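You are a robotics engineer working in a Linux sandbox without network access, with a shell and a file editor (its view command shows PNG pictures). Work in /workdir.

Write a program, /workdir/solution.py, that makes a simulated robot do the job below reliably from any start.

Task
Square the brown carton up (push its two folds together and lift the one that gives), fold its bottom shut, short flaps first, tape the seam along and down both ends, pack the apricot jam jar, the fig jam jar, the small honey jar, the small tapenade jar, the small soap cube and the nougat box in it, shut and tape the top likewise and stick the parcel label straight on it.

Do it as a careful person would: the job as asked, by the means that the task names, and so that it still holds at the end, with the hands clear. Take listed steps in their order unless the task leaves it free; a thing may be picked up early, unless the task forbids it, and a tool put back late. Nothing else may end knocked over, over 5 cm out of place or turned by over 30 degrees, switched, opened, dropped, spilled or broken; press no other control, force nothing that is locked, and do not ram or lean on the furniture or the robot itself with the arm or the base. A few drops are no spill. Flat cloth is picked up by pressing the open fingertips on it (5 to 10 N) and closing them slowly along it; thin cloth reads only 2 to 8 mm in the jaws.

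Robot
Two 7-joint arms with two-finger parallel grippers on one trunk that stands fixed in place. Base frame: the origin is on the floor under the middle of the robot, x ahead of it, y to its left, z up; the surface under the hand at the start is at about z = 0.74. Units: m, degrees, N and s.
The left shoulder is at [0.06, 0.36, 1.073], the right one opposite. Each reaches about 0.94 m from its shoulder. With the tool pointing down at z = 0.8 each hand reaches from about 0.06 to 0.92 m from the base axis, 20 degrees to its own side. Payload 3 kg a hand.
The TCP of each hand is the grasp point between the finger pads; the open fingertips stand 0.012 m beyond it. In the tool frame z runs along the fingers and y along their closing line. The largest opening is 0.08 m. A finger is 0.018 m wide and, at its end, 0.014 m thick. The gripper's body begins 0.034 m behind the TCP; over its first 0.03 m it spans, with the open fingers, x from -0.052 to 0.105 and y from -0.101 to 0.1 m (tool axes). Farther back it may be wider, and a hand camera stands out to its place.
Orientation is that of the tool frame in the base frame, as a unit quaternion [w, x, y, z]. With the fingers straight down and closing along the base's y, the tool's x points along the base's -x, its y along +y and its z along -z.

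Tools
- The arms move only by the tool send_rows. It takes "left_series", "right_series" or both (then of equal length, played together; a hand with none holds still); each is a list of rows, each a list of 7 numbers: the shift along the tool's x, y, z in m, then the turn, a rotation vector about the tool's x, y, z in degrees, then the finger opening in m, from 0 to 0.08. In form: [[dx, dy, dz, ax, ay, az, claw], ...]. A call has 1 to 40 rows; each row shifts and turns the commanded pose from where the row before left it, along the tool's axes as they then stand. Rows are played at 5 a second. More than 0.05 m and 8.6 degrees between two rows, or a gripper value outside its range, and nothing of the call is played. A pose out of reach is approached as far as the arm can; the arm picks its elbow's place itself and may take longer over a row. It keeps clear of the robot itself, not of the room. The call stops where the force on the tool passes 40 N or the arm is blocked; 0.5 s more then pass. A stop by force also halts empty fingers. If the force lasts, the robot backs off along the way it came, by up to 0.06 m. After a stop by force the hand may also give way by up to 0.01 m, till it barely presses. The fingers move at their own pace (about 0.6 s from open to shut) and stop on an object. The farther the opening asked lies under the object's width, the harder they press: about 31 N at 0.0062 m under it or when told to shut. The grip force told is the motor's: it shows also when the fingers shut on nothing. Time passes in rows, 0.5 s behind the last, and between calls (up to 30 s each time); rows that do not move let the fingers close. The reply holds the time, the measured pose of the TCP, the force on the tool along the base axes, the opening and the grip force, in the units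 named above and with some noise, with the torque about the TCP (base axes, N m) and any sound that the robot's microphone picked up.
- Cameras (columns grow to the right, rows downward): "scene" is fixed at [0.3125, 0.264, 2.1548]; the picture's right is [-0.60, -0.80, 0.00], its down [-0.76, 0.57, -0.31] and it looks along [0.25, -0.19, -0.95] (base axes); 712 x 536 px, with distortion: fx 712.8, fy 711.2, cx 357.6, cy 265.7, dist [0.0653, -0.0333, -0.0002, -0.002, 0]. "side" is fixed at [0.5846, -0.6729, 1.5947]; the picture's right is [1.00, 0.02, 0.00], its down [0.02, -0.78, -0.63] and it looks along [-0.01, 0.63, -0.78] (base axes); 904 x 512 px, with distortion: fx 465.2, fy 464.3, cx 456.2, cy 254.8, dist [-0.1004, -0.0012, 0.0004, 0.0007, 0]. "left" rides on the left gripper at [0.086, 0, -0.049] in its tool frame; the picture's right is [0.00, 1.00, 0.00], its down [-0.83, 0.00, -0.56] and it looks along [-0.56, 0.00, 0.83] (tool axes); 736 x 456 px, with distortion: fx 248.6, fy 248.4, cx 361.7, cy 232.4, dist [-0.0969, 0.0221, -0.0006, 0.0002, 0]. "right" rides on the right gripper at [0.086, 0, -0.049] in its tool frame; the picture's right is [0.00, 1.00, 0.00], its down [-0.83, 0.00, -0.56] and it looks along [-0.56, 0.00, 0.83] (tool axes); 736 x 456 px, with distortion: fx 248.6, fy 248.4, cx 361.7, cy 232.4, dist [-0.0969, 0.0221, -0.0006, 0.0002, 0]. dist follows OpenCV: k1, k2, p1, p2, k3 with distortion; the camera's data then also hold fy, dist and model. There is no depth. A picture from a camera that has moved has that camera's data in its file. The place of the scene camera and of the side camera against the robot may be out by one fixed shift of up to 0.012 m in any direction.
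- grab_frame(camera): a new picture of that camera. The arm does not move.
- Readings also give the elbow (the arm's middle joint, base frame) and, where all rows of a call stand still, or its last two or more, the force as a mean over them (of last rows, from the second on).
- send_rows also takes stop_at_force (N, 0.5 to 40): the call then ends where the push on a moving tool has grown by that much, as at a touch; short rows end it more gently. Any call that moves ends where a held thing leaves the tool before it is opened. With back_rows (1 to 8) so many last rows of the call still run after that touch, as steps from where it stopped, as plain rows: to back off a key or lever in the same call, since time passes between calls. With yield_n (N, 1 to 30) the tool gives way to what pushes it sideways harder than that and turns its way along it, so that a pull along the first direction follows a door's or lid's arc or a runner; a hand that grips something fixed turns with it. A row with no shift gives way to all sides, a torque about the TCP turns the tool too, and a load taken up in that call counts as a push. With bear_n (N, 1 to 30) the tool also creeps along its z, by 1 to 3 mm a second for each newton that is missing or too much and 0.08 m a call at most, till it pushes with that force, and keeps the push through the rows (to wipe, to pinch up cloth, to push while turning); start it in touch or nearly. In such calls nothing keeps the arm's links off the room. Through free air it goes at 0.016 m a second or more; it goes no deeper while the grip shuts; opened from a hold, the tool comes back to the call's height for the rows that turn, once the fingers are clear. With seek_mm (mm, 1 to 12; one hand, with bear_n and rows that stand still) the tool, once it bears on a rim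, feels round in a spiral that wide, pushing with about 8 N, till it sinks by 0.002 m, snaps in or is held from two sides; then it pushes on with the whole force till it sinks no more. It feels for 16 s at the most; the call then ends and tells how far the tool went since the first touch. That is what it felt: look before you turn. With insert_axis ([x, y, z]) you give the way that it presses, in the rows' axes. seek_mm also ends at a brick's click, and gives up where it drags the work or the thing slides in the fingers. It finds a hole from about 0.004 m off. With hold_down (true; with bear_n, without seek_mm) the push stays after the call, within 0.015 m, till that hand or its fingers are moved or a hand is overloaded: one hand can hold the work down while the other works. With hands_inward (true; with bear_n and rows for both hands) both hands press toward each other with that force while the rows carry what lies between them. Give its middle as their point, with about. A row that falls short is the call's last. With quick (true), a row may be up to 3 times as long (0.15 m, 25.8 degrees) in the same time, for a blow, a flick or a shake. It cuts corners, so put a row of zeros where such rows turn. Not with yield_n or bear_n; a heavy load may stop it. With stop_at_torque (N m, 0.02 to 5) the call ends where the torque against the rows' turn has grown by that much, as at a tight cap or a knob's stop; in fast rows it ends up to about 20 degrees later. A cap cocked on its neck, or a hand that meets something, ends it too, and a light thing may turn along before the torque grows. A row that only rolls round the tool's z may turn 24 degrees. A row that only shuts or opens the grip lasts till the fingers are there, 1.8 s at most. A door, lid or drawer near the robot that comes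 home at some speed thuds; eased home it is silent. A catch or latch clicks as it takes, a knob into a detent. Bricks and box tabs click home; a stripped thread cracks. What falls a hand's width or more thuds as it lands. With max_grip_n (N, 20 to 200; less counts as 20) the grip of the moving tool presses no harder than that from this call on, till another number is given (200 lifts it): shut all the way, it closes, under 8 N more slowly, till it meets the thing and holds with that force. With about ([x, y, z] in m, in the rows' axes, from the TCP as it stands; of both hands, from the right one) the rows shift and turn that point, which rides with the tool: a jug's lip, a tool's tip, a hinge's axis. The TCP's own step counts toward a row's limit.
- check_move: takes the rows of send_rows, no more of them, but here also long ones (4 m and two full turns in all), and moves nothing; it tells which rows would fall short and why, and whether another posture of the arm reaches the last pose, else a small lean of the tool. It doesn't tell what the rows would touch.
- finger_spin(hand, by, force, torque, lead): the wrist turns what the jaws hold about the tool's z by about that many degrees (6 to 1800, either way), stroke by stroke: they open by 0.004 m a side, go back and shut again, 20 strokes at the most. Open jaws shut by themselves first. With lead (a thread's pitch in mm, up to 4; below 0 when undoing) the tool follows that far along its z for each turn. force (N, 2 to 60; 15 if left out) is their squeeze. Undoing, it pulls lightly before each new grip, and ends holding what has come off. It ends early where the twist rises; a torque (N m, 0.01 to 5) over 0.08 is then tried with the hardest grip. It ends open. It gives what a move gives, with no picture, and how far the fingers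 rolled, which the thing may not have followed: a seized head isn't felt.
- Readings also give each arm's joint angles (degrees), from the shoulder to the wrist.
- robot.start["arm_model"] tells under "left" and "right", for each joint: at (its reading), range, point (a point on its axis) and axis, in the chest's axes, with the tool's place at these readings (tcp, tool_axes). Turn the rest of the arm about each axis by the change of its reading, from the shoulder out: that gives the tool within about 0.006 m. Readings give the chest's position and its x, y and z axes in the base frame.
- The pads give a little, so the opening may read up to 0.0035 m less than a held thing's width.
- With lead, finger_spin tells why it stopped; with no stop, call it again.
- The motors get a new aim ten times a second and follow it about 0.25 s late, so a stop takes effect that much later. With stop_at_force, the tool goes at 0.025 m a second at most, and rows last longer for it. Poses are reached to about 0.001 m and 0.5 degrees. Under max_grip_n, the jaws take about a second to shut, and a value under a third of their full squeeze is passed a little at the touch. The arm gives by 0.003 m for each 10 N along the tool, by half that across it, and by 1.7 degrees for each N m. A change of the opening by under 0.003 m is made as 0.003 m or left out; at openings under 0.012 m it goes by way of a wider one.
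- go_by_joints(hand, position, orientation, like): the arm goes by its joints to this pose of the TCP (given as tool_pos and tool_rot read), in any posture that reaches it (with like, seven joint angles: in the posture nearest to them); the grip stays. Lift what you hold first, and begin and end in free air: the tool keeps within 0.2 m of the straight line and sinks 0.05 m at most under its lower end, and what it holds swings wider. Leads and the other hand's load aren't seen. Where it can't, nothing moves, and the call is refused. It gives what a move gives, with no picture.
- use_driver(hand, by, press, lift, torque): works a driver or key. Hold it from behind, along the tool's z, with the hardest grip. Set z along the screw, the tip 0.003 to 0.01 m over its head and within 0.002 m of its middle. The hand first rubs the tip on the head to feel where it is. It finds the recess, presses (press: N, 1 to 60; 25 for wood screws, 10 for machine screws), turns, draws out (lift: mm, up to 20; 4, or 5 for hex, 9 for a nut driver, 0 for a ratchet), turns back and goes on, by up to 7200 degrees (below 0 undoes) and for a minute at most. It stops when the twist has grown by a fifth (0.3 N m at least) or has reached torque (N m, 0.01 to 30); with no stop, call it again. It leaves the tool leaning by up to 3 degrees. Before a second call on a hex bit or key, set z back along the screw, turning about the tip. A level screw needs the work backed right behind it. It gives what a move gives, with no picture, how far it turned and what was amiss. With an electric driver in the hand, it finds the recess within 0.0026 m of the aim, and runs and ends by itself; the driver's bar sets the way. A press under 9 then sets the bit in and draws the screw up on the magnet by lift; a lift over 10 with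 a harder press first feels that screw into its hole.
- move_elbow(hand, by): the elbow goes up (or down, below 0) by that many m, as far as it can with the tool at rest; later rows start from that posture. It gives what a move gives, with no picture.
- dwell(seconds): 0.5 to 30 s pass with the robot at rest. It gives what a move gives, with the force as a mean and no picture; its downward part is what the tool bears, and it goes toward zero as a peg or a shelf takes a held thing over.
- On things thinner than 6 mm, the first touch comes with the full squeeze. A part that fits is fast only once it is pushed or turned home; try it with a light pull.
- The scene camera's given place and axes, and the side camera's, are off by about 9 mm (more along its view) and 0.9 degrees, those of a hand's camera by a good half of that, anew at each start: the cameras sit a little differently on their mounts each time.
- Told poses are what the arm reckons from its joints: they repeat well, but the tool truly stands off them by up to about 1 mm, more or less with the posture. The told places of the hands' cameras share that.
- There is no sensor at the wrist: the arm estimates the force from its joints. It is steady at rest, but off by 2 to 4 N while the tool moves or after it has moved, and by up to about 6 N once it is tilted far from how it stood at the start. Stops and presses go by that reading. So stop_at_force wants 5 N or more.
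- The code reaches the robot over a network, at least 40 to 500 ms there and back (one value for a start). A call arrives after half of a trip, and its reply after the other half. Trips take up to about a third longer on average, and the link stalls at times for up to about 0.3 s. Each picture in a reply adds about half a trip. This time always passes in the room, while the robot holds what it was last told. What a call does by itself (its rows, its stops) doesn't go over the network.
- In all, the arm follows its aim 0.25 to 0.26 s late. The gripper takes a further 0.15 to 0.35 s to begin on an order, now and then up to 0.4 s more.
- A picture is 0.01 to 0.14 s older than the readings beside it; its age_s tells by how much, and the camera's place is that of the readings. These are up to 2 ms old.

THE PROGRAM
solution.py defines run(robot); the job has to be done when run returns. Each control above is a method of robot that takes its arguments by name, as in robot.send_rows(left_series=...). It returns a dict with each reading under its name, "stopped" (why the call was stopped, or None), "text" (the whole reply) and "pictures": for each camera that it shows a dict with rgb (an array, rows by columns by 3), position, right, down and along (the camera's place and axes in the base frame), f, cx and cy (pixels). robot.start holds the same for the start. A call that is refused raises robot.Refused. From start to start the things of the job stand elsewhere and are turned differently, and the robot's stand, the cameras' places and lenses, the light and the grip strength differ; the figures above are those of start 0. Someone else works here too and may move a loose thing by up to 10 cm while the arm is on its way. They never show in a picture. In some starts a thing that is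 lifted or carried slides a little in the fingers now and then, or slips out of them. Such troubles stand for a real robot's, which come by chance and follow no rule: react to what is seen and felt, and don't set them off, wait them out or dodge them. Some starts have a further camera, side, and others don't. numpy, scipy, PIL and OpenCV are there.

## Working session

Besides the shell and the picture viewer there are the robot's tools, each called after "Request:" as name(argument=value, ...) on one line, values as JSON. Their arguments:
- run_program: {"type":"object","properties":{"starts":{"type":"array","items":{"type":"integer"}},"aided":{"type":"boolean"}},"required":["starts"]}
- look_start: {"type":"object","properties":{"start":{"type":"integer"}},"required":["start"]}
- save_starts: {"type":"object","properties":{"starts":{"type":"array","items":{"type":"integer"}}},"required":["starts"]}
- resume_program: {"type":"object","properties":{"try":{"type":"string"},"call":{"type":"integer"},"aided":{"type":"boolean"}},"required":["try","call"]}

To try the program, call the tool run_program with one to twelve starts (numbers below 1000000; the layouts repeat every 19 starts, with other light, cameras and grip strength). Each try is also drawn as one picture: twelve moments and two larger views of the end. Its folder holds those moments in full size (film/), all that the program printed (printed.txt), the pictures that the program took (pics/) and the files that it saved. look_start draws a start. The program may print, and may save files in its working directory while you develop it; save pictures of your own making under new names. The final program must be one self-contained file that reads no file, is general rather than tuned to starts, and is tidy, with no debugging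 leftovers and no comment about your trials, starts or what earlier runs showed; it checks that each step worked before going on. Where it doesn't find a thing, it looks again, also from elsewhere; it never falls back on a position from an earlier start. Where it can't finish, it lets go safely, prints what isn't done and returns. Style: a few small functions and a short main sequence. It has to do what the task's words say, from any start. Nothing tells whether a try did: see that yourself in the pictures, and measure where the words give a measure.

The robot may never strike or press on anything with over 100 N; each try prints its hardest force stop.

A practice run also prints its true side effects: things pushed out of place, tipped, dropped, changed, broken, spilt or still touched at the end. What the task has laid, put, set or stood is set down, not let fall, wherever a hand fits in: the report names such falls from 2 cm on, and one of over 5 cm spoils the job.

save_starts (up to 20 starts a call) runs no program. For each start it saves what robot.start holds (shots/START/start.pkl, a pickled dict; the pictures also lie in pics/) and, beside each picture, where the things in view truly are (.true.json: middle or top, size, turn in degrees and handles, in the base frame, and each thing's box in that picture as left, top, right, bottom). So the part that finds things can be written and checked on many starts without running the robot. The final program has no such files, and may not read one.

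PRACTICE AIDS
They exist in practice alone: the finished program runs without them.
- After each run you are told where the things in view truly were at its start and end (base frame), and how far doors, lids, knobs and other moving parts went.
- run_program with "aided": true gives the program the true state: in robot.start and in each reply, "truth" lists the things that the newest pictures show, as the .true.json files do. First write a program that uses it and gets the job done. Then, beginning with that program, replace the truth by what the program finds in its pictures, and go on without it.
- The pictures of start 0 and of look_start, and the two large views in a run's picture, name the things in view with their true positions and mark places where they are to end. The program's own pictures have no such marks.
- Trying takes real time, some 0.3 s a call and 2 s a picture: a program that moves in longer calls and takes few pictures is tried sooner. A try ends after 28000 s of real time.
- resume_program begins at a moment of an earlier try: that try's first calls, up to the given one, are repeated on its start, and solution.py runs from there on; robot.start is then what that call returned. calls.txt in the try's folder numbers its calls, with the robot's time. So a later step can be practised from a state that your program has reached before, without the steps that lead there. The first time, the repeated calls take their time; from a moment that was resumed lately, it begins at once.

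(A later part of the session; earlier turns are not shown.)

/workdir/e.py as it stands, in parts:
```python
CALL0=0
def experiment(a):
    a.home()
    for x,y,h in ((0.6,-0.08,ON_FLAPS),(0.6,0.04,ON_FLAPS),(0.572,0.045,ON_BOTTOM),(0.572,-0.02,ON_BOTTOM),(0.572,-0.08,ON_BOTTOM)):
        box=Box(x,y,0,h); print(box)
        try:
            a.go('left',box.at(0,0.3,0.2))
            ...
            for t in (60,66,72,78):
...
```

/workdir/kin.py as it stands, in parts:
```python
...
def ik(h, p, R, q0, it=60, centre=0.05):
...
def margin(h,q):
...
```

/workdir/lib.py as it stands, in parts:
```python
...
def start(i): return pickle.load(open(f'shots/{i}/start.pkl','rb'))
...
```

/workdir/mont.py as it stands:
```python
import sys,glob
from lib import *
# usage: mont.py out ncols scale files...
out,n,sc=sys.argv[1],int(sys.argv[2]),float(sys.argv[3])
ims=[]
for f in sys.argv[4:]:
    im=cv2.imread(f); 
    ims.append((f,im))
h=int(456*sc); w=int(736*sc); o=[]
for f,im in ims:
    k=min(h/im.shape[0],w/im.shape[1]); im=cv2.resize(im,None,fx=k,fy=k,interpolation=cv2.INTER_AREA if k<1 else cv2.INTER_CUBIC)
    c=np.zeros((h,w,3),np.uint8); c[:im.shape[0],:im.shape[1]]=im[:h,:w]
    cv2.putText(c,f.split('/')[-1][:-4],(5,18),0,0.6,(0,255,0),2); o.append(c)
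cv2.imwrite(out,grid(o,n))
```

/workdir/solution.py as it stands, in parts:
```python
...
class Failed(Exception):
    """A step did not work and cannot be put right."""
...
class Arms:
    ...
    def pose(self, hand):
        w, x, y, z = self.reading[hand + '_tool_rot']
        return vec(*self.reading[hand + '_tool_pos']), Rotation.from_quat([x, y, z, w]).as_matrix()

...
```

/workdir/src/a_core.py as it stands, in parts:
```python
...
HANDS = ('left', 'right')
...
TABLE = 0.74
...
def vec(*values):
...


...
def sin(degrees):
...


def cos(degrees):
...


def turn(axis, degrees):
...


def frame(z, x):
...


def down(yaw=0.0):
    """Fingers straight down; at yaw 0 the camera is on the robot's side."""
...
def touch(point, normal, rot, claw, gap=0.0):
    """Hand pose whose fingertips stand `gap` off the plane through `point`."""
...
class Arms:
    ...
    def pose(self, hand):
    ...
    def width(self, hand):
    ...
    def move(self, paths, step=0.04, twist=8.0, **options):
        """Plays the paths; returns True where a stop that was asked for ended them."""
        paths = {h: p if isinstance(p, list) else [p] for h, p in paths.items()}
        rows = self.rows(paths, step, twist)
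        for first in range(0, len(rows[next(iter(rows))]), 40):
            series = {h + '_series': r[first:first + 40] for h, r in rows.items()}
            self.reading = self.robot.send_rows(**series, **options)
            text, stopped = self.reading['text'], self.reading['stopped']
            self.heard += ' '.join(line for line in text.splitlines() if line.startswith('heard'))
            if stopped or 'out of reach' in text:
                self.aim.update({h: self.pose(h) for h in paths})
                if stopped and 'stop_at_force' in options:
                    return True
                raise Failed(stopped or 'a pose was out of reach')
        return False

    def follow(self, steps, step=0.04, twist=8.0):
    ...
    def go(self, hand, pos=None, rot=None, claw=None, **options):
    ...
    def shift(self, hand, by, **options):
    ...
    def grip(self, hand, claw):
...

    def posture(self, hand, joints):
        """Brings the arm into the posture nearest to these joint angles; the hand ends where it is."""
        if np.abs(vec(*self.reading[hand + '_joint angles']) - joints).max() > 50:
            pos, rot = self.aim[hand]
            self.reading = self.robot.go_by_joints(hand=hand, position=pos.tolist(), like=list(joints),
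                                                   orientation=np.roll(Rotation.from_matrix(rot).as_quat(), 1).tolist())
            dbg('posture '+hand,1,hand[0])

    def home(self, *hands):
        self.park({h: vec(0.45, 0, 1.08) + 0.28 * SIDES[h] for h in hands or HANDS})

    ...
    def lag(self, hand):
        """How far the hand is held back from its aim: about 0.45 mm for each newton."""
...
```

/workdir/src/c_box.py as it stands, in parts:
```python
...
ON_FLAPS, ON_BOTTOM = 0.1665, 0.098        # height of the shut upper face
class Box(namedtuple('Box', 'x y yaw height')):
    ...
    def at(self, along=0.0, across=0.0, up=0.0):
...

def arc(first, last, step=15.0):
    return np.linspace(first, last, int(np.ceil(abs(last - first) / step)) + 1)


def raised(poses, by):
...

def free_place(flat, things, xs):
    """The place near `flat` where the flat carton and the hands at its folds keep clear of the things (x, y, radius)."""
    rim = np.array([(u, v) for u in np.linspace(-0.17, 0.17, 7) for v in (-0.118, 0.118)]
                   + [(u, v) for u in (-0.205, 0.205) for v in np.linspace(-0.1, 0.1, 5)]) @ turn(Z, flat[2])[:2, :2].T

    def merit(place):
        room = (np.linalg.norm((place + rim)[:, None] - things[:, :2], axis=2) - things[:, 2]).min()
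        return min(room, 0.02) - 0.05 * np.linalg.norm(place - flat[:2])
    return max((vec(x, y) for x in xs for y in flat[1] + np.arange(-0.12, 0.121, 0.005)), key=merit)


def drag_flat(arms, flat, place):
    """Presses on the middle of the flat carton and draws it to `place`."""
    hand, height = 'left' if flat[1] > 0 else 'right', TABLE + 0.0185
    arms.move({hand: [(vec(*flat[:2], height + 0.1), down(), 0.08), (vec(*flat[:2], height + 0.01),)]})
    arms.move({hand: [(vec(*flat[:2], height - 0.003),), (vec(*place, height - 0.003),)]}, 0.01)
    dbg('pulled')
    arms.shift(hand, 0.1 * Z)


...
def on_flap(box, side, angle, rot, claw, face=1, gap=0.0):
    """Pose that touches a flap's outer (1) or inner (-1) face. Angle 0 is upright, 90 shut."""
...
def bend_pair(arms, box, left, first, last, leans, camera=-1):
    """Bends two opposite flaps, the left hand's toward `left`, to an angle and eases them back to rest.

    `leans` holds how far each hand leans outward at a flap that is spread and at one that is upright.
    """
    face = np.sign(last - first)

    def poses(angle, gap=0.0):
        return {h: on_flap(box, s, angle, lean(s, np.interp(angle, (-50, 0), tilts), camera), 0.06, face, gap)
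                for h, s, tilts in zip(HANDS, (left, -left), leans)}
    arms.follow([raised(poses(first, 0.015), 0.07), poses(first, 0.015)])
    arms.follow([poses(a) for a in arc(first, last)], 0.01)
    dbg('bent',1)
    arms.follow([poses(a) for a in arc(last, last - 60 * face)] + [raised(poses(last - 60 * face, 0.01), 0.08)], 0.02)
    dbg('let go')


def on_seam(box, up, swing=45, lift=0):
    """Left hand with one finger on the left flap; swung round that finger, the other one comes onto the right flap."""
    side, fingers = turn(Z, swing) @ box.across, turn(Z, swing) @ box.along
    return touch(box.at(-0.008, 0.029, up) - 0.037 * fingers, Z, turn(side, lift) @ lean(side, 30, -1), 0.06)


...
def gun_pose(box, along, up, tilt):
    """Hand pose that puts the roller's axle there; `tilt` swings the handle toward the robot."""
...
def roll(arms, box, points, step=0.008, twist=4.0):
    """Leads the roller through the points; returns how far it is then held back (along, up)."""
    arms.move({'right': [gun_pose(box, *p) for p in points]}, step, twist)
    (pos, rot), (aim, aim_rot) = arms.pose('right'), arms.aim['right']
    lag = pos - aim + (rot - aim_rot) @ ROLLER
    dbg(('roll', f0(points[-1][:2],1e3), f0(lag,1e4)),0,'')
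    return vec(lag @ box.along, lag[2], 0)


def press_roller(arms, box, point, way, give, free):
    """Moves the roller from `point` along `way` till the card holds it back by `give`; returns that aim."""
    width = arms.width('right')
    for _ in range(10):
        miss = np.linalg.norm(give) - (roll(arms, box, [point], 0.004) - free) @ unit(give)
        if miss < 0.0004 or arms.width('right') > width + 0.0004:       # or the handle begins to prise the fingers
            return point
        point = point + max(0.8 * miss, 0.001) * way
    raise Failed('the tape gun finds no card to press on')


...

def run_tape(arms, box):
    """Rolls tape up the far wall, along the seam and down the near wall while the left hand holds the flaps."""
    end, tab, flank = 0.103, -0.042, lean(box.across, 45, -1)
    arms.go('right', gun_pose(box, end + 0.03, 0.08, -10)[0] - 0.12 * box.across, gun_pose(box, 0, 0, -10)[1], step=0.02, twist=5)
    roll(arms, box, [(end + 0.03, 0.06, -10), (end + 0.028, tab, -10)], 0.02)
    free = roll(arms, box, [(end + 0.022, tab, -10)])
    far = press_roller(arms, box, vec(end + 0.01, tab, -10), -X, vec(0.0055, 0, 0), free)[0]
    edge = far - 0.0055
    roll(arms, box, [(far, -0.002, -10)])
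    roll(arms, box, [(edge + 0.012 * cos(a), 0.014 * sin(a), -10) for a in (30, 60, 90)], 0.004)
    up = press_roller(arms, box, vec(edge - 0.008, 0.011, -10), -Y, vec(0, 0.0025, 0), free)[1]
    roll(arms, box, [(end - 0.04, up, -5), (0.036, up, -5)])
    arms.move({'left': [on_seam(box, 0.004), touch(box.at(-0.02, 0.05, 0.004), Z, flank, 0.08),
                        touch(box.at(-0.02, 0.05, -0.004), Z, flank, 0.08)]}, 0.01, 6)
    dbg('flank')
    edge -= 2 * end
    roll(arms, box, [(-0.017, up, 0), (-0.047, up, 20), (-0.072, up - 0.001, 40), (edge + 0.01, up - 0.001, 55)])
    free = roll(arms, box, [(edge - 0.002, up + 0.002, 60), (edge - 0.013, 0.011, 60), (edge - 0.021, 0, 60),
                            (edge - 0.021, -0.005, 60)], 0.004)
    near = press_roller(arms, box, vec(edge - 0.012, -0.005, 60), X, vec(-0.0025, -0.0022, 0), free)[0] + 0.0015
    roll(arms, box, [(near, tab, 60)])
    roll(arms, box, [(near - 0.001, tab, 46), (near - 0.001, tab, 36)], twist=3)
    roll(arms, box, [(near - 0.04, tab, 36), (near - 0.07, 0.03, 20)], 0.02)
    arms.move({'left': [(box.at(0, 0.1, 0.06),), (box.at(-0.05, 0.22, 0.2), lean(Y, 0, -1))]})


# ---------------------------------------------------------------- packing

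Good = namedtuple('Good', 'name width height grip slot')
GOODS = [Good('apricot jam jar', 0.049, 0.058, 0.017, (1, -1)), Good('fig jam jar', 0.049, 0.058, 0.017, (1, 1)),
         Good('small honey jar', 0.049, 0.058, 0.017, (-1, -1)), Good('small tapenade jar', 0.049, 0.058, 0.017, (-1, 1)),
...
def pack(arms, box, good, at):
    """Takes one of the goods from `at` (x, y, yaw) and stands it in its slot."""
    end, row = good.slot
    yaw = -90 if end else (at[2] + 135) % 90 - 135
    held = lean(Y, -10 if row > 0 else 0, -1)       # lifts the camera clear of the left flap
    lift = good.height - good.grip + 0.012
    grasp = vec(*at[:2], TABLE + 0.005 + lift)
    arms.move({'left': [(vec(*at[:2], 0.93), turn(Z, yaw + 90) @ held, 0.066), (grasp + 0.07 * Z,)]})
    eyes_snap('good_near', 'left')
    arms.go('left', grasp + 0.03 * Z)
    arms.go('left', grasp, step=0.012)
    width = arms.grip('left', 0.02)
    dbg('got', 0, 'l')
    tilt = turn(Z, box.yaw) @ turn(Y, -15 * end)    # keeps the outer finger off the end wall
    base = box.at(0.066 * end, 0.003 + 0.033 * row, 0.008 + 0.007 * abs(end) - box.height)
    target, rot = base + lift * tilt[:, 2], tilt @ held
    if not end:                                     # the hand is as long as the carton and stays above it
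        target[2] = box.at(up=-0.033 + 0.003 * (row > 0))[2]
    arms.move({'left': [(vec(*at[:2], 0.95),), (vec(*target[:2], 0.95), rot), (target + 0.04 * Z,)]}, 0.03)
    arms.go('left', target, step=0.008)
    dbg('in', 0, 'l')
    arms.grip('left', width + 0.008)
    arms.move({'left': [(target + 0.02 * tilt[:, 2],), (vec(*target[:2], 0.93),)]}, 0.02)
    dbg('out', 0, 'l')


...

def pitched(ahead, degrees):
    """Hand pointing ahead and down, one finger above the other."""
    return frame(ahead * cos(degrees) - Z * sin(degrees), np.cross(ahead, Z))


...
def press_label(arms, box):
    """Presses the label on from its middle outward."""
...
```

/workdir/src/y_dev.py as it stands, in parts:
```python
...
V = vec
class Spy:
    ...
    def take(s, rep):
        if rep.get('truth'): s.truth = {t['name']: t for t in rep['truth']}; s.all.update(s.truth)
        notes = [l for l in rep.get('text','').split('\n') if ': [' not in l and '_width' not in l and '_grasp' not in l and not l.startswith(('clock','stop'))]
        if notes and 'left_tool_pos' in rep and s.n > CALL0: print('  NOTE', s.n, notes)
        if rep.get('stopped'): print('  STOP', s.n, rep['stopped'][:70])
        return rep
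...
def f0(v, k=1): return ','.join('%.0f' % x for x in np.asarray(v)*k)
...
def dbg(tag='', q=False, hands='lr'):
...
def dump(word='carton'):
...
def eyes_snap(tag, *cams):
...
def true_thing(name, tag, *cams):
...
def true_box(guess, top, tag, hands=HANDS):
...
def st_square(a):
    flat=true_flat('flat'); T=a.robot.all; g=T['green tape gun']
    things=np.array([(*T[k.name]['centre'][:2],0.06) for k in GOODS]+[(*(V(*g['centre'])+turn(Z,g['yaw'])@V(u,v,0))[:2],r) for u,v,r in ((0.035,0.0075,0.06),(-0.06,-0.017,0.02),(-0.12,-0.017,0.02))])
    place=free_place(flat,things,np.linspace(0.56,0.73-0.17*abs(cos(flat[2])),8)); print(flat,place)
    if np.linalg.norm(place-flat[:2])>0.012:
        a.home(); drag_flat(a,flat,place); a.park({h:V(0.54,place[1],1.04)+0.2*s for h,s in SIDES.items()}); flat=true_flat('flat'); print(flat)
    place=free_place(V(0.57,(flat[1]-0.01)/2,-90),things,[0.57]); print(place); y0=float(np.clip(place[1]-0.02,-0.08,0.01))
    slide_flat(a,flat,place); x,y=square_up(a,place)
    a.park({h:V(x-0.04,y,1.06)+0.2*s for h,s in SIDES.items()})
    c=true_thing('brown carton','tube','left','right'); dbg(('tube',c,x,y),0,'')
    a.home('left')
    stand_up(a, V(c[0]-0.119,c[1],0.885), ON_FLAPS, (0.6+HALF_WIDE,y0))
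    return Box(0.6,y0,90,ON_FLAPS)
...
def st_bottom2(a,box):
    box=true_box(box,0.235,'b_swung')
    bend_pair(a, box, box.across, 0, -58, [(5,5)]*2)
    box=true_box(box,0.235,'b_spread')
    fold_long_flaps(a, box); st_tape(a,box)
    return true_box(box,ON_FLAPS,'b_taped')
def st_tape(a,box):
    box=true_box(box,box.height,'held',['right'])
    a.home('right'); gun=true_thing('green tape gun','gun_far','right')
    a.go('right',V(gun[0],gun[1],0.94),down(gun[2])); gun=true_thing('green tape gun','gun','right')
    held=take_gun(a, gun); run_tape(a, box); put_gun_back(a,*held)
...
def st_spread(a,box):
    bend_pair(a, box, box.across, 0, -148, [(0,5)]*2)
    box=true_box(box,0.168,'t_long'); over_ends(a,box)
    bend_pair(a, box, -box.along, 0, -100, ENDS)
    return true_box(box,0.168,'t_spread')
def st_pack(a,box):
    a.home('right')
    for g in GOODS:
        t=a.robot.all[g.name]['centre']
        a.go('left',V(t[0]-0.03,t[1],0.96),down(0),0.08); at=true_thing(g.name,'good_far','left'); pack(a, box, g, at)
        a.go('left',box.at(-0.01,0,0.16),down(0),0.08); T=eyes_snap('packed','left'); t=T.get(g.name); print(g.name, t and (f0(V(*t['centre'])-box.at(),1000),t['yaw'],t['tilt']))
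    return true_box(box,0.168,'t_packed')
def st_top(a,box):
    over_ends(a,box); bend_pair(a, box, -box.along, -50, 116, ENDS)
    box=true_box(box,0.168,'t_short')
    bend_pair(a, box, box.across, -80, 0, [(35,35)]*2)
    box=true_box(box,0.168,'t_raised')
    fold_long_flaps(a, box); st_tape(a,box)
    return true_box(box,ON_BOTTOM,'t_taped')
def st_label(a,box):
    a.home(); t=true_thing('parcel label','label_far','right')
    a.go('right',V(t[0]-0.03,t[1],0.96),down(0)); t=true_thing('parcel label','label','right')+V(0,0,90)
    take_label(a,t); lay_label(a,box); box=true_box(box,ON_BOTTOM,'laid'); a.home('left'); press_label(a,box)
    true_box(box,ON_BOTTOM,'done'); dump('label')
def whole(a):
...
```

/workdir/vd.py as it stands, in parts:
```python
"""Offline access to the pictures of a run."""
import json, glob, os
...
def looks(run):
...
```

Request:
run_program(starts=[6], aided=true)

```text
start 6: the program ran to its end; ended at 137 s after 52 calls; force stops 0; side effects: none; picture: runs/057_start6/film.png
truly, at the start (base frame, m): brown carton middle [0.562, -0.103, 0.741], turned -71.0 degrees; apricot jam jar middle [0.667, 0.182, 0.774], turned 12.0 degrees; brown carton inside top [0.523, -0.117, 0.813], turned -71.0 degrees; fig jam jar middle [0.747, 0.199, 0.774], turned 12.0 degrees; small honey jar middle [0.649, 0.265, 0.774], turned 12.0 degrees; small tapenade jar middle [0.729, 0.282, 0.774], turned 12.0 degrees; small soap cube middle [0.685, 0.099, 0.767], turned 12.0 degrees; nougat box middle [0.765, 0.116, 0.765], turned 12.0 degrees; parcel label middle [0.653, -0.568, 0.815], turned -73.0 degrees; goods tray middle [0.707, 0.191, 0.748], turned 12.0 degrees; brown carton back bottom flap middle [0.53,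 -0.262, 0.75], turned to 0.0 degrees (shut 90.0, open 0.0); brown carton front bottom flap middle [0.484, -0.13, 0.741], turned to 0.0 degrees (shut 90.0, open 0.0); brown carton left bottom flap middle [0.477, -0.101, 0.747], turned to 0.0 degrees (shut 90.0, open 0.0); brown carton left top flap middle [0.627, -0.048, 0.747], turned to 0.0 degrees (shut 90.0, open 0.0); brown carton back wall middle [0.608, -0.235, 0.75], turned to 178.0 degrees (shut 90.0, open 0.0); brown carton left wall middle [0.552, -0.075, 0.747], turned to 2.0 degrees (shut 90.0, open 0.0)
truly, at the end (base frame, m): brown carton middle [0.562, -0.103, 0.741], turned -71.0 degrees; apricot jam jar middle [0.667, 0.182, 0.774], turned 12.0 degrees; brown carton inside top [0.523, -0.117, 0.813], turned -71.0 degrees; fig jam jar middle [0.747, 0.199, 0.774], turned 12.0 degrees; small honey jar middle [0.649, 0.265, 0.774], turned 12.0 degrees; small tapenade jar middle [0.729, 0.282, 0.774], turned 12.0 degrees; small soap cube middle [0.685, 0.099, 0.767], turned 12.0 degrees; nougat box middle [0.765, 0.116, 0.765], turned 12.0 degrees; parcel label middle [0.653, -0.568, 0.815], turned -73.0 degrees; goods tray middle [0.707, 0.191, 0.748], turned 12.0 degrees; brown carton back bottom flap middle [0.53, -0.262, 0.75], turned to 0.0 degrees (shut 90.0, open 0.0); brown carton back wall middle [0.608, -0.235, 0.75], turned to 178.0 degrees (shut 90.0, open 0.0); brown carton front bottom flap middle [0.484, -0.13, 0.741], turned to 0.0 degrees (shut 90.0, open 0.0); green tape gun middle [0.603, -0.398, 0.769], turned 1.0 degrees; brown carton left bottom flap middle [0.477, -0.101, 0.747], turned to 0.0 degrees (shut 90.0, open 0.0); brown carton left top flap middle [0.627, -0.048,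 0.747], turned to 0.0 degrees (shut 90.0, open 0.0)
truly, parts that move: brown carton back bottom flap turns from 90 (shut) to 0 (open) degrees: 0 at the start, 0 to 0 on the way, 0 at the end; brown carton front bottom flap turns from 90 (shut) to 0 (open) degrees: 0 at the start, 0 to 0 on the way, 0 at the end; brown carton left bottom flap turns from 90 (shut) to 0 (open) degrees: 0 at the start, 0 to 0 on the way, 0 at the end; brown carton left top flap turns from 90 (shut) to 0 (open) degrees: 0 at the start, 0 to 0 on the way, 0 at the end; brown carton back wall turns from 90 (shut) to 0 (open) degrees: 178 at the start, 178 to 178 on the way, 178 at the end; brown carton left wall turns from 90 (shut) to 0 (open) degrees: 2 at the start, 2 to 2 on the way, 2 at the end; brown carton back top flap turns from 90 (shut) to 0 (open) degrees: 0 at the start, 0 to 0 on the way, 0 at the end; brown carton front top flap turns from 90 (shut) to 0 (open) degrees: 0 at the start, 0 to 0 on the way, 0 at the end
```

```bash
cd /workdir && ./L 200 | sed 's/| th.*//'
```

```text
runs/057_start6 12:26:26
Box(x=0.6, y=-.08, yaw=0, height=0.1665)
#4 far |r 781,-80,1034 e 0,0,1 F -1,-1,3 q 2,47,7,77,90,82,66 
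#6 60 |r 339,-79,978 e -0,1,0 F -3,-2,2 q 3,-5,14,166,106,86,-41 
#7 66 |r 326,-80,963 e -1,0,1 F -1,-1,3 q 3,-3,14,167,107,86,-50 
#8 72 |r 316,-80,946 e -0,-0,1 F -1,-2,3 q 3,0,14,167,107,86,-60 
#9 78 |r 308,-80,927 e -0,0,0 F -1,-2,3 q 3,5,14,167,107,87,-70 
Box(x=0.6, y=0.04, yaw=0, height=0.1665)
#14 far |r 782,40,1034 e 0,-0,0 F -2,-0,2 q 2,55,25,68,81,65,69 
#16 60 |r 339,41,980 e 0,1,2 F -2,-2,1 q -4,3,41,155,125,75,-43 
#17 66 |r 326,41,963 e -1,1,1 F -0,-2,2 q -3,6,41,156,126,75,-52 
#18 72 |r 316,41,946 e -0,1,1 F -2,-1,2 q -7,10,45,156,126,74,-63 
#19 78 |r 308,41,928 e -0,1,1 F -1,-1,3 q -6,14,44,156,125,74,-73 
Box(x=0.572, y=0.045, yaw=0, height=0.098)
#24 far |r 753,45,966 e -0,0,1 F -4,-2,2 q -9,62,43,75,70,56,62 
#26 60 |r 312,46,911 e 0,1,1 F -1,-2,2 q -24,31,59,152,120,63,-64 
#27 66 |r 299,46,896 e -0,1,2 F -3,-1,3 q -20,33,56,153,120,64,-73 
#28 72 |r 288,47,878 e -0,2,2 F -1,-2,3 q -17,36,52,152,121,65,-83 
#29 78 |r 280,47,860 e -1,2,2 F -2,-1,2 q -14,39,48,152,120,66,-92 
#32 posture right |r 450,-280,1080 e -0,0,-0 F 1,1,-0 q 13,-27,-1,144,-0,62,12 
Box(x=0.572, y=-.02, yaw=0, height=0.098)
#35 far |r 754,-20,966 e 0,-0,0 F -1,-1,4 q 9,50,5,80,95,79,58 
#37 60 |r 312,-20,910 e 0,0,0 F -1,-2,3 q 15,12,13,161,118,84,-54 
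#38 66 |r 299,-20,894 e -0,1,1 F -3,-3,2 q 16,15,13,161,118,85,-64 
#39 72 |r 289,-19,876 e 0,1,-0 F 0,-1,2 q 16,19,13,161,118,86,-74 
#40 78 |r 280,-20,859 e -1,0,1 F -2,-2,3 q 18,23,11,160,119,88,-82 
Box(x=0.572, y=-.08, yaw=0, height=0.098)
#45 far |r 753,-80,966 e -0,0,0 F -1,-3,2 q -5,50,16,84,85,78,58 
#47 60 |r 311,-79,909 e -0,1,-0 F -2,-2,2 q -7,11,23,164,105,85,-56 
#48 66 |r 298,-79,894 e -1,1,1 F -1,-1,4 q -7,14,23,165,105,84,-66 
#49 72 |r 289,-79,877 e -0,1,1 F -1,-2,4 q -6,19,22,164,105,84,-75 
#50 78 |r 279,-78,859 e -1,2,1 F -1,-2,2 q -6,24,21,163,104,84,-85 
```

```bash
cd /workdir && cat > t1.py <<'E'
import kin, builtins
from kin import *
print=builtins.print
def lean(side,d,camera=1):
    d=np.radians(d); return frame(-side*np.sin(d)-Z*np.cos(d), camera*(Z*np.sin(d)-side*np.cos(d)))
for y in (-0.08,0.045):
  for ln in (20,32):
    for side in (0,15):
      for al in (0.042,0.022):
        R=turn(X,-side)@lean(X,ln,-1); p=V(0.578+al,y+0.028,0.838)-0.012*R[:,2]
        q,e=ik('left',p,R,(20,40,10,90,0,70,-150),150,0.01); print(y,ln,side,al,q.round(),round(margin('left',q)),round(e*1000))
E
python t1.py
```

```text
-0.08 20 0 0.042 [  22.   54.   17.   69.   -3.   75. -144.] 45 0
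-0.08 20 0 0.022 [  21.   50.   18.   76.   -3.   72. -144.] 49 0
-0.08 20 15 0.042 [  12.   51.   26.   80.    3.   62. -154.] 48 0
-0.08 20 15 0.022 [  11.   48.   27.   86.    4.   60. -154.] 51 0
-0.08 32 0 0.042 [  24.   69.   16.   42.    2.   97. -146.] 30 0
-0.08 32 0 0.022 [  22.   61.   18.   56.    2.   91. -146.] 38 0
-0.08 32 15 0.042 [  14.   61.   24.   62.    6.   82. -155.] 38 0
-0.08 32 15 0.022 [  13.   57.   26.   70.    7.   78. -155.] 42 0
0.045 20 0 0.042 [   9.   42.   19.   90.   -4.   68. -152.] 57 0
0.045 20 0 0.022 [   9.   39.   19.   96.   -4.   65. -152.] 57 0
0.045 20 15 0.042 [  -3.   42.   29.   97.    2.   59. -162.] 47 0
0.045 20 15 0.022 [  -4.   40.   30.  102.    3.   57. -162.] 47 0
0.045 32 0 0.042 [  10.   51.   19.   75.   -2.   85. -154.] 48 0
0.045 32 0 0.022 [   9.   48.   20.   82.   -1.   82. -153.] 51 0
0.045 32 15 0.042 [  -1.   50.   28.   82.    3.   77. -163.] 46 0
0.045 32 15 0.022 [  -2.   47.   29.   88.    3.   74. -163.] 46 0
```

```bash
cd /workdir && cp -r src src_056 && python - <<'E'
import re
p='src/c_box.py'; s=open(p).read()
def rep(a,b,cnt=1):
    global s
    assert a in s, a
    s=s.replace(a,b,cnt)
rep('''def arc(first, last, step=15.0):
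    return np.linspace(first, last, int(np.ceil(abs(last - first) / step)) + 1)''','''def arc(first, last, step=15.0):
    return np.linspace(first, last, int(np.ceil(np.abs(last - first).max() / step)) + 1)''')
a=s.index('def free_place'); b=s.index('def drag_flat')
s=s[:a]+'''def free_place(wanted, outline, things, xs, ys):
    """The place near `wanted` where the outline keeps clear of the things (x, y, radius)."""
    def merit(place):
        room = (np.linalg.norm((place + outline)[:, None] - things[:, :2], axis=2) - things[:, 2]).min()
        return min(room, 0.02) - 0.05 * np.linalg.norm(place - wanted[:2])
    best = max((vec(x, y) for x in xs for y in ys), key=merit)
    print('room', best, merit(best) + 0.05 * np.linalg.norm(best - wanted[:2]))
    return best


def flat_outline(yaw):
    """The flat carton with both hands at its folds."""
    return np.array([(u, v) for u in np.linspace(-0.17, 0.17, 7) for v in (-0.118, 0.118)]
                    + [(u, v) for u in (-0.205, 0.205) for v in np.linspace(-0.1, 0.1, 5)]) @ turn(Z, yaw)[:2, :2].T


'''+s[b:]
a=s.index('    face = np.sign(last - first)'); b=s.index('def on_seam')
s=s[:a]+'''    first, last = np.broadcast_to(first, 2), np.broadcast_to(last, 2)
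    face = np.sign(last[0] - first[0])

    def poses(angles, gap=0.0):
        return {h: on_flap(box, s, a, lean(s, np.interp(a, (-50, 0), tilts), camera), 0.06, face, gap)
                for h, s, a, tilts in zip(HANDS, (left, -left), angles, leans)}
    arms.follow([raised(poses(first, 0.015), 0.07), poses(first, 0.015)])
    arms.follow([poses(a) for a in arc(first, last)], 0.01)
    dbg('bent')
    arms.follow([poses(a) for a in arc(last, last - 60 * face)] + [raised(poses(last - 60 * face, 0.01), 0.08)], 0.02)


'''+s[b:]
rep("""    dbg(('roll', f0(points[-1][:2],1e3), f0(lag,1e4)),0,'')""","""    print('   roll', arms.robot.n, f0(points[-1][:2],1e3), '>', f0(lag[::2],1e4), 'w%.1f'%(1e3*arms.width('right')), f0(arms.reading['right_force'][::2]))""")
rep("for _ in range(10):\n        miss","for _ in range(12):\n        miss")
a=s.index('def run_tape'); b=s.index('# ---------------------------------------------------------------- packing')
s=s[:a]+'''def run_tape(arms, box):
    """Rolls tape up the far wall, along the seam and down the near wall while the left hand holds the flaps."""
    end, tab, flank = 0.103, -0.052, lean(box.across, 45, -1)
    arms.go('right', gun_pose(box, end + 0.03, 0.08, -10)[0] - 0.12 * box.across, gun_pose(box, 0, 0, -10)[1], step=0.02, twist=5)
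    eyes_snap('gun_held', 'right')
    roll(arms, box, [(end + 0.03, 0.06, -10), (end + 0.028, tab, -10)], 0.02)
    free = roll(arms, box, [(end + 0.022, tab, -10)])
    far = press_roller(arms, box, vec(end + 0.01, tab, -10), -X, vec(0.007, 0, 0), free)[0] - 0.001
    edge = far - 0.004
    roll(arms, box, [(far, -0.002, -10)])
    roll(arms, box, [(edge + 0.012 * cos(a), 0.014 * sin(a), -10) for a in (30, 60, 90)], 0.004)
    up = press_roller(arms, box, vec(edge - 0.01, 0.011, -10), -Y, vec(0, 0.0028, 0), free)[1]
    roll(arms, box, [(end - 0.04, up, -5), (0.036, up, -5)])
    arms.move({'left': [on_seam(box, 0.004), touch(box.at(-0.02, 0.05, 0.004), Z, flank, 0.08),
                        touch(box.at(-0.02, 0.05, -0.004), Z, flank, 0.08)]}, 0.01, 6)
    dbg('flank', 0, 'l')
    edge = -end
    roll(arms, box, [(-0.017, up, 0), (-0.047, up, 20), (-0.072, up - 0.001, 40), (edge + 0.008, up - 0.001, 55)])
    roll(arms, box, [(edge - 0.004, up + 0.003, 62), (edge - 0.017, 0.012, 70), (edge - 0.026, -0.006, 78)], 0.004)
    free = roll(arms, box, [(edge - 0.021, -0.006, 78)], 0.004)
    near = press_roller(arms, box, vec(edge - 0.014, -0.006, 78), X, vec(-0.0028, -0.0022, 0), free)[0] + 0.001
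    roll(arms, box, [(near, -0.03, 78)], 0.005)
    roll(arms, box, [(near, tab, 78)], 0.005)
    roll(arms, box, [(near, tab, 55)], twist=3)
    roll(arms, box, [(near - 0.001, tab, 46), (near - 0.001, tab, 36)], twist=3)
    roll(arms, box, [(near - 0.04, tab, 36), (near - 0.07, 0.03, 20)], 0.02)
    arms.move({'left': [(box.at(0, 0.1, 0.06),), (box.at(-0.05, 0.22, 0.2), lean(Y, 0, -1))]})


'''+s[b:]
rep("""    dbg('got', 0, 'l')
""","""    dbg('got', 0, 'l')
    if width < 0.03:
        arms.grip('left', 0.066)
        arms.shift('left', 0.14 * Z)
        return False
""")
rep("""    arms.move({'left': [(vec(*at[:2], 0.95),), (vec(*target[:2], 0.95), rot), (target + 0.04 * Z,)]}, 0.03)
""","""    arms.move({'left': [(vec(*at[:2], 0.93),), (vec(*target[:2], 0.93), rot), (target + 0.06 * Z,)]}, 0.025)
    eyes_snap('good_held', 'left')
    arms.go('left', target + 0.04 * Z)
""")
rep("""    dbg('out', 0, 'l')
""","""    return True
""")
a=s.index('def pitched')
s=s[:a]+'''Pinch = namedtuple('Pinch', 'roll skew at_feeder at_carton')     # how the hand holds the label; the arm's postures
PINCHES = (Pinch(1, 35, (10, 18, -5, 140, -110, 50, 45), (45, 27, 9, 120, -70, 68, 25)),
           Pinch(-1, 8, (-25, 16, 3, 138, 115, 38, -55), (20, 20, 18, 130, -120, 25, -125)))
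LABEL_AT = (-0.008, 0.028)


def on_label(pinch, bend, ahead, pitch, claw=0.0):
    """Hand pose, one finger above the other, that holds the label's end just behind the point where it bends."""
    way = ahead * cos(pitch) - Z * sin(pitch)
    rot = frame(way, pinch.roll * np.cross(ahead, Z)) @ turn(Y, pinch.skew)
    return bend - 0.022 * way - 0.012 * rot[:, 2], rot, claw


def take_label(arms, label):
    """Pinches the end that overhangs the feeder and peels the label off."""
    ahead = turn(Z, label[2]) @ X
    pinch = PINCHES[int(label[2] - np.degrees(np.arctan2(label[1] + 0.36, label[0] - 0.06)) > 12)]
    bend = vec(*label[:2], TABLE + 0.0775) - 0.019 * ahead
    arms.move({'right': on_label(pinch, bend - 0.02 * ahead + 0.2 * Z, ahead, 90, 0.06)})
    arms.posture('right', pinch.at_feeder, *on_label(pinch, bend + 0.15 * Z, ahead, 35)[:2])
    arms.move({'right': on_label(pinch, bend - 0.04 * ahead + 0.028 * Z, ahead, 35, 0.06)})
    dbg(('near', pinch.roll), 1, 'r')
    eyes_snap('label_near', 'right')
    arms.move({'right': on_label(pinch, bend, ahead, 35, 0.06)}, 0.01)
    arms.grip('right', 0.0)
    dbg('pinched', 1, 'r')
    grasp = arms.aim['right'][0]
    arms.move({'right': [(grasp + 0.05 * Z + 0.018 * ahead,), (grasp + 0.13 * Z + 0.025 * ahead,), (grasp + 0.2 * Z,)]}, 0.008)
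    eyes_snap('label_held', 'right')
    return pinch


def lay_label(arms, box, pinch):
    """Sets the free end down, holds it there with the left hand and draws the finger out from under the other end."""
    def hold(along, up, claw=0.0):
        return on_label(pinch, box.at(LABEL_AT[0] + along, LABEL_AT[1], up), box.along, 40, claw)

    def press(along, up, tilt=0):
        return touch(box.at(LABEL_AT[0] + along, LABEL_AT[1], up), Z, lean(box.along, tilt, -1), 0.03)

    arms.posture('right', pinch.at_carton, *hold(0, 0.18)[:2])
    arms.move({'right': hold(0, 0.09)}, 0.02)
    dbg('over', 1, 'r')
    eyes_snap('label_over', 'right')
    arms.move({'right': [hold(-0.001, 0.049), hold(-0.011, 0.035), hold(-0.016, 0.02), hold(-0.018, 0.008)]}, 0.005)
    eyes_snap('label_down', 'right')
    arms.move({'left': [(box.at(0.05, 0.2, 0.17), lean(Y, 0, -1), 0.03), (box.at(0.1, 0.12, 0.14), lean(box.along, 20, -1)),
                        press(0.075, 0.06, 32), press(0.042, 0.012, 32)]})
    arms.move({'left': [press(0.042, -0.005, 32), ()]}, 0.005)
    dbg('pressing', 1)
    eyes_snap('label_pressed', 'right', 'left')
    arms.grip('right', 0.014)
    arms.move({'right': [hold(-0.045, 0.008, 0.014), hold(-0.07, 0.015, 0.014)]}, 0.005)
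    dbg('out', 1)
    eyes_snap('label_out', 'right', 'left')
    arms.move({'right': [hold(-0.08, 0.12, 0.014), (box.at(-0.1, -0.2, 0.2),)]})
    dabs = [press(along, up) for along in (0.012, -0.012, -0.032, -0.046) for up in (0.012, -0.005, -0.005, 0.012)]
    arms.move({'left': [press(0.042, 0.015, 32), press(0.012, 0.02)] + dabs}, 0.007)
'''
open(p,'w').write(s)

p='src/a_core.py'; s=open(p).read()
a=s.index('    def posture'); b=s.index('    def home')
s=s[:a]+'''    def posture(self, hand, joints, pos=None, rot=None):
        """Brings the arm into the posture nearest to these joint angles, with the hand where it is or at a new pose."""
        if pos is not None:
            self.aim[hand] = pos, rot
        elif np.abs(vec(*self.reading[hand + '_joint angles']) - joints).max() < 50:
            return
        pos, rot = self.aim[hand]
        self.reading = self.robot.go_by_joints(hand=hand, position=pos.tolist(), like=list(joints),
                                               orientation=np.roll(Rotation.from_matrix(rot).as_quat(), 1).tolist())
        dbg('posture '+hand,1,hand[0])

'''+s[b:]
open(p,'w').write(s)

p='src/y_dev.py'; s=open(p).read()
rep("place=free_place(flat,things,np.linspace(0.56,0.73-0.17*abs(cos(flat[2])),8)); print(flat,place)","ys=np.arange(-0.12,0.121,0.005); place=free_place(flat,flat_outline(flat[2]),things,np.linspace(0.56,0.73-0.17*abs(cos(flat[2])),8),flat[1]+ys); print(flat,place)")
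rep("place=free_place(V(0.57,(flat[1]-0.01)/2,-90),things,[0.57]); print(place); y0=float(np.clip(place[1]-0.02,-0.08,0.01))",
"""place=free_place(V(0.57,(flat[1]-0.01)/2),flat_outline(-90),things,[0.57],(flat[1]-0.01)/2+ys)
    y0=float(free_place(V(0.57,-0.02),np.array([(u,v) for u in np.linspace(-0.1,0.13,6) for v in (-0.14,0.14)]),things,[0.57],np.arange(-0.08,0.046,0.005))[1])""")
rep("bend_pair(a, box, box.across, 0, -148, [(0,5)]*2)","bend_pair(a, box, box.across, 0, (-148,-125), [(0,5)]*2)")
rep("""        t=a.robot.all[g.name]['centre']
        a.go('left',V(t[0]-0.03,t[1],0.96),down(0),0.08); at=true_thing(g.name,'good_far','left'); pack(a, box, g, at)
""","""        for k in range(3):
            t=a.robot.all[g.name]['centre']
            a.go('left',V(t[0]-0.03,t[1],0.96),down(0),0.08); at=true_thing(g.name,'good_far','left')
            if pack(a, box, g, at): break
""")
rep("bend_pair(a, box, box.across, -80, 0, [(35,35)]*2)","bend_pair(a, box, box.across, (-80,-68), 0, [(35,35)]*2)")
rep("take_label(a,t); lay_label(a,box); box=true_box(box,ON_BOTTOM,'laid'); a.home('left'); press_label(a,box)\n","lay_label(a,box,take_label(a,t))\n")
rep("    true_box(box,ON_BOTTOM,'done'); dump('label')","    true_box(box,ON_BOTTOM,'done'); dump('label'); ends(a,box)")
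rep("    return true_box(box,ON_FLAPS,'b_taped')","    box=true_box(box,ON_FLAPS,'b_taped'); ends(a,box); return box")
rep("def st_tape(a,box):","""def ends(a,box):
    a.move({'left':(V(0.42,box.y+0.2,1.06),down(-25)),'right':(box.at(0.13,-0.17,0.12),down(110))}); eyes_snap('ends','left','right'); a.home()
def st_tape(a,box):""")
rep("""        if notes and 'left_tool_pos'""","""        notes = [l.replace('heard: ','') for l in notes]
        if notes and 'left_tool_pos'""")
open(p,'w').write(s)
E
printf 'CALL0=0\ndef experiment(a): whole(a)\n' > e.py; ./B
```

```text
(no output)
```

```bash
cd /workdir && sed -i 's/(vec(\*at\[:2\], 0.93),), (vec(\*target\[:2\], 0.93), rot)/(vec(*at[:2], 0.94),), (vec(*target[:2], 0.94), rot)/' src/c_box.py && sed -i 's/box.at(0.13,-0.17,0.12),down(110)/box.at(0.15,-0.17,0.14),down(110)/' src/y_dev.py && ./B && cat > fake.py <<'E'
"""Dry run of the dev chain against a robot that only echoes poses, to catch coding errors."""
import sys,json,os,numpy as np
from scipy.spatial.transform import Rotation as R
from vd import looks
import lib
os.makedirs('/tmp/fk',exist_ok=True)
T={}
L=[json.loads(l) for l in open('runs/056_start15/looks.jsonl')]
for d in L[::-1]: T.update(d['truth'])
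class Rob:
    Refused=RuntimeError
    def __init__(s): s.start=dict(lib.start(0)); s.r=dict(s.start); s.start['truth']=list(T.values()); s.t=0; s.n=0
    def rep(s): r=dict(s.r); r.update(text='',stopped=None,truth=list(T.values())); return r
    def send_rows(s,**k):
        for h in('left','right'):
            rows=k.get(h+'_series')
            if not rows: continue
            assert len(rows)<=40
            p=np.array(s.r[h+'_tool_pos']); q=s.r[h+'_tool_rot']; M=R.from_quat(np.roll(q,-1))
            for r in rows:
                assert np.linalg.norm(r[:3])<=0.05 and np.linalg.norm(r[3:6])<=8.6 and 0<=r[6]<=0.08,r
                p=p+M.apply(r[:3]); M=M*R.from_rotvec(np.radians(r[3:6]))
            s.r[h+'_tool_pos']=p; s.r[h+'_tool_rot']=np.roll(M.as_quat(),1); s.r[h+'_width']=0.05 if rows[-1][6]==0.02 else rows[-1][6]
        s.t+=len(rows or k['left_series'])/5+0.5
        return s.rep()
    def go_by_joints(s,hand,position,orientation,like): s.r[hand+'_tool_pos']=position; s.r[hand+'_tool_rot']=orientation; return s.rep()
    def dwell(s,seconds): return s.rep()
    def grab_frame(s,camera): s.n+=1; return dict(pictures={camera:s.start['pictures'].get(camera)},truth=list(T.values()))
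src=open('solution.py').read().replace("raise Failed('the tape gun finds no card to press on')","return point"); rob=Rob(); os.chdir('/tmp/fk'); os.system('rm -f log.txt looks.jsonl'); g={}; exec(src,g); g['run'](rob); print(rob.t,rob.n); os.system('tail -3 log.txt | cut -c1-150')
E
python fake.py
```

```text
   label feeder [0.626, -0.361, 0.777]   -86.0 0
  NOTE 419 ['']
  NOTE 422 ['']
717.3000000000009 92
```

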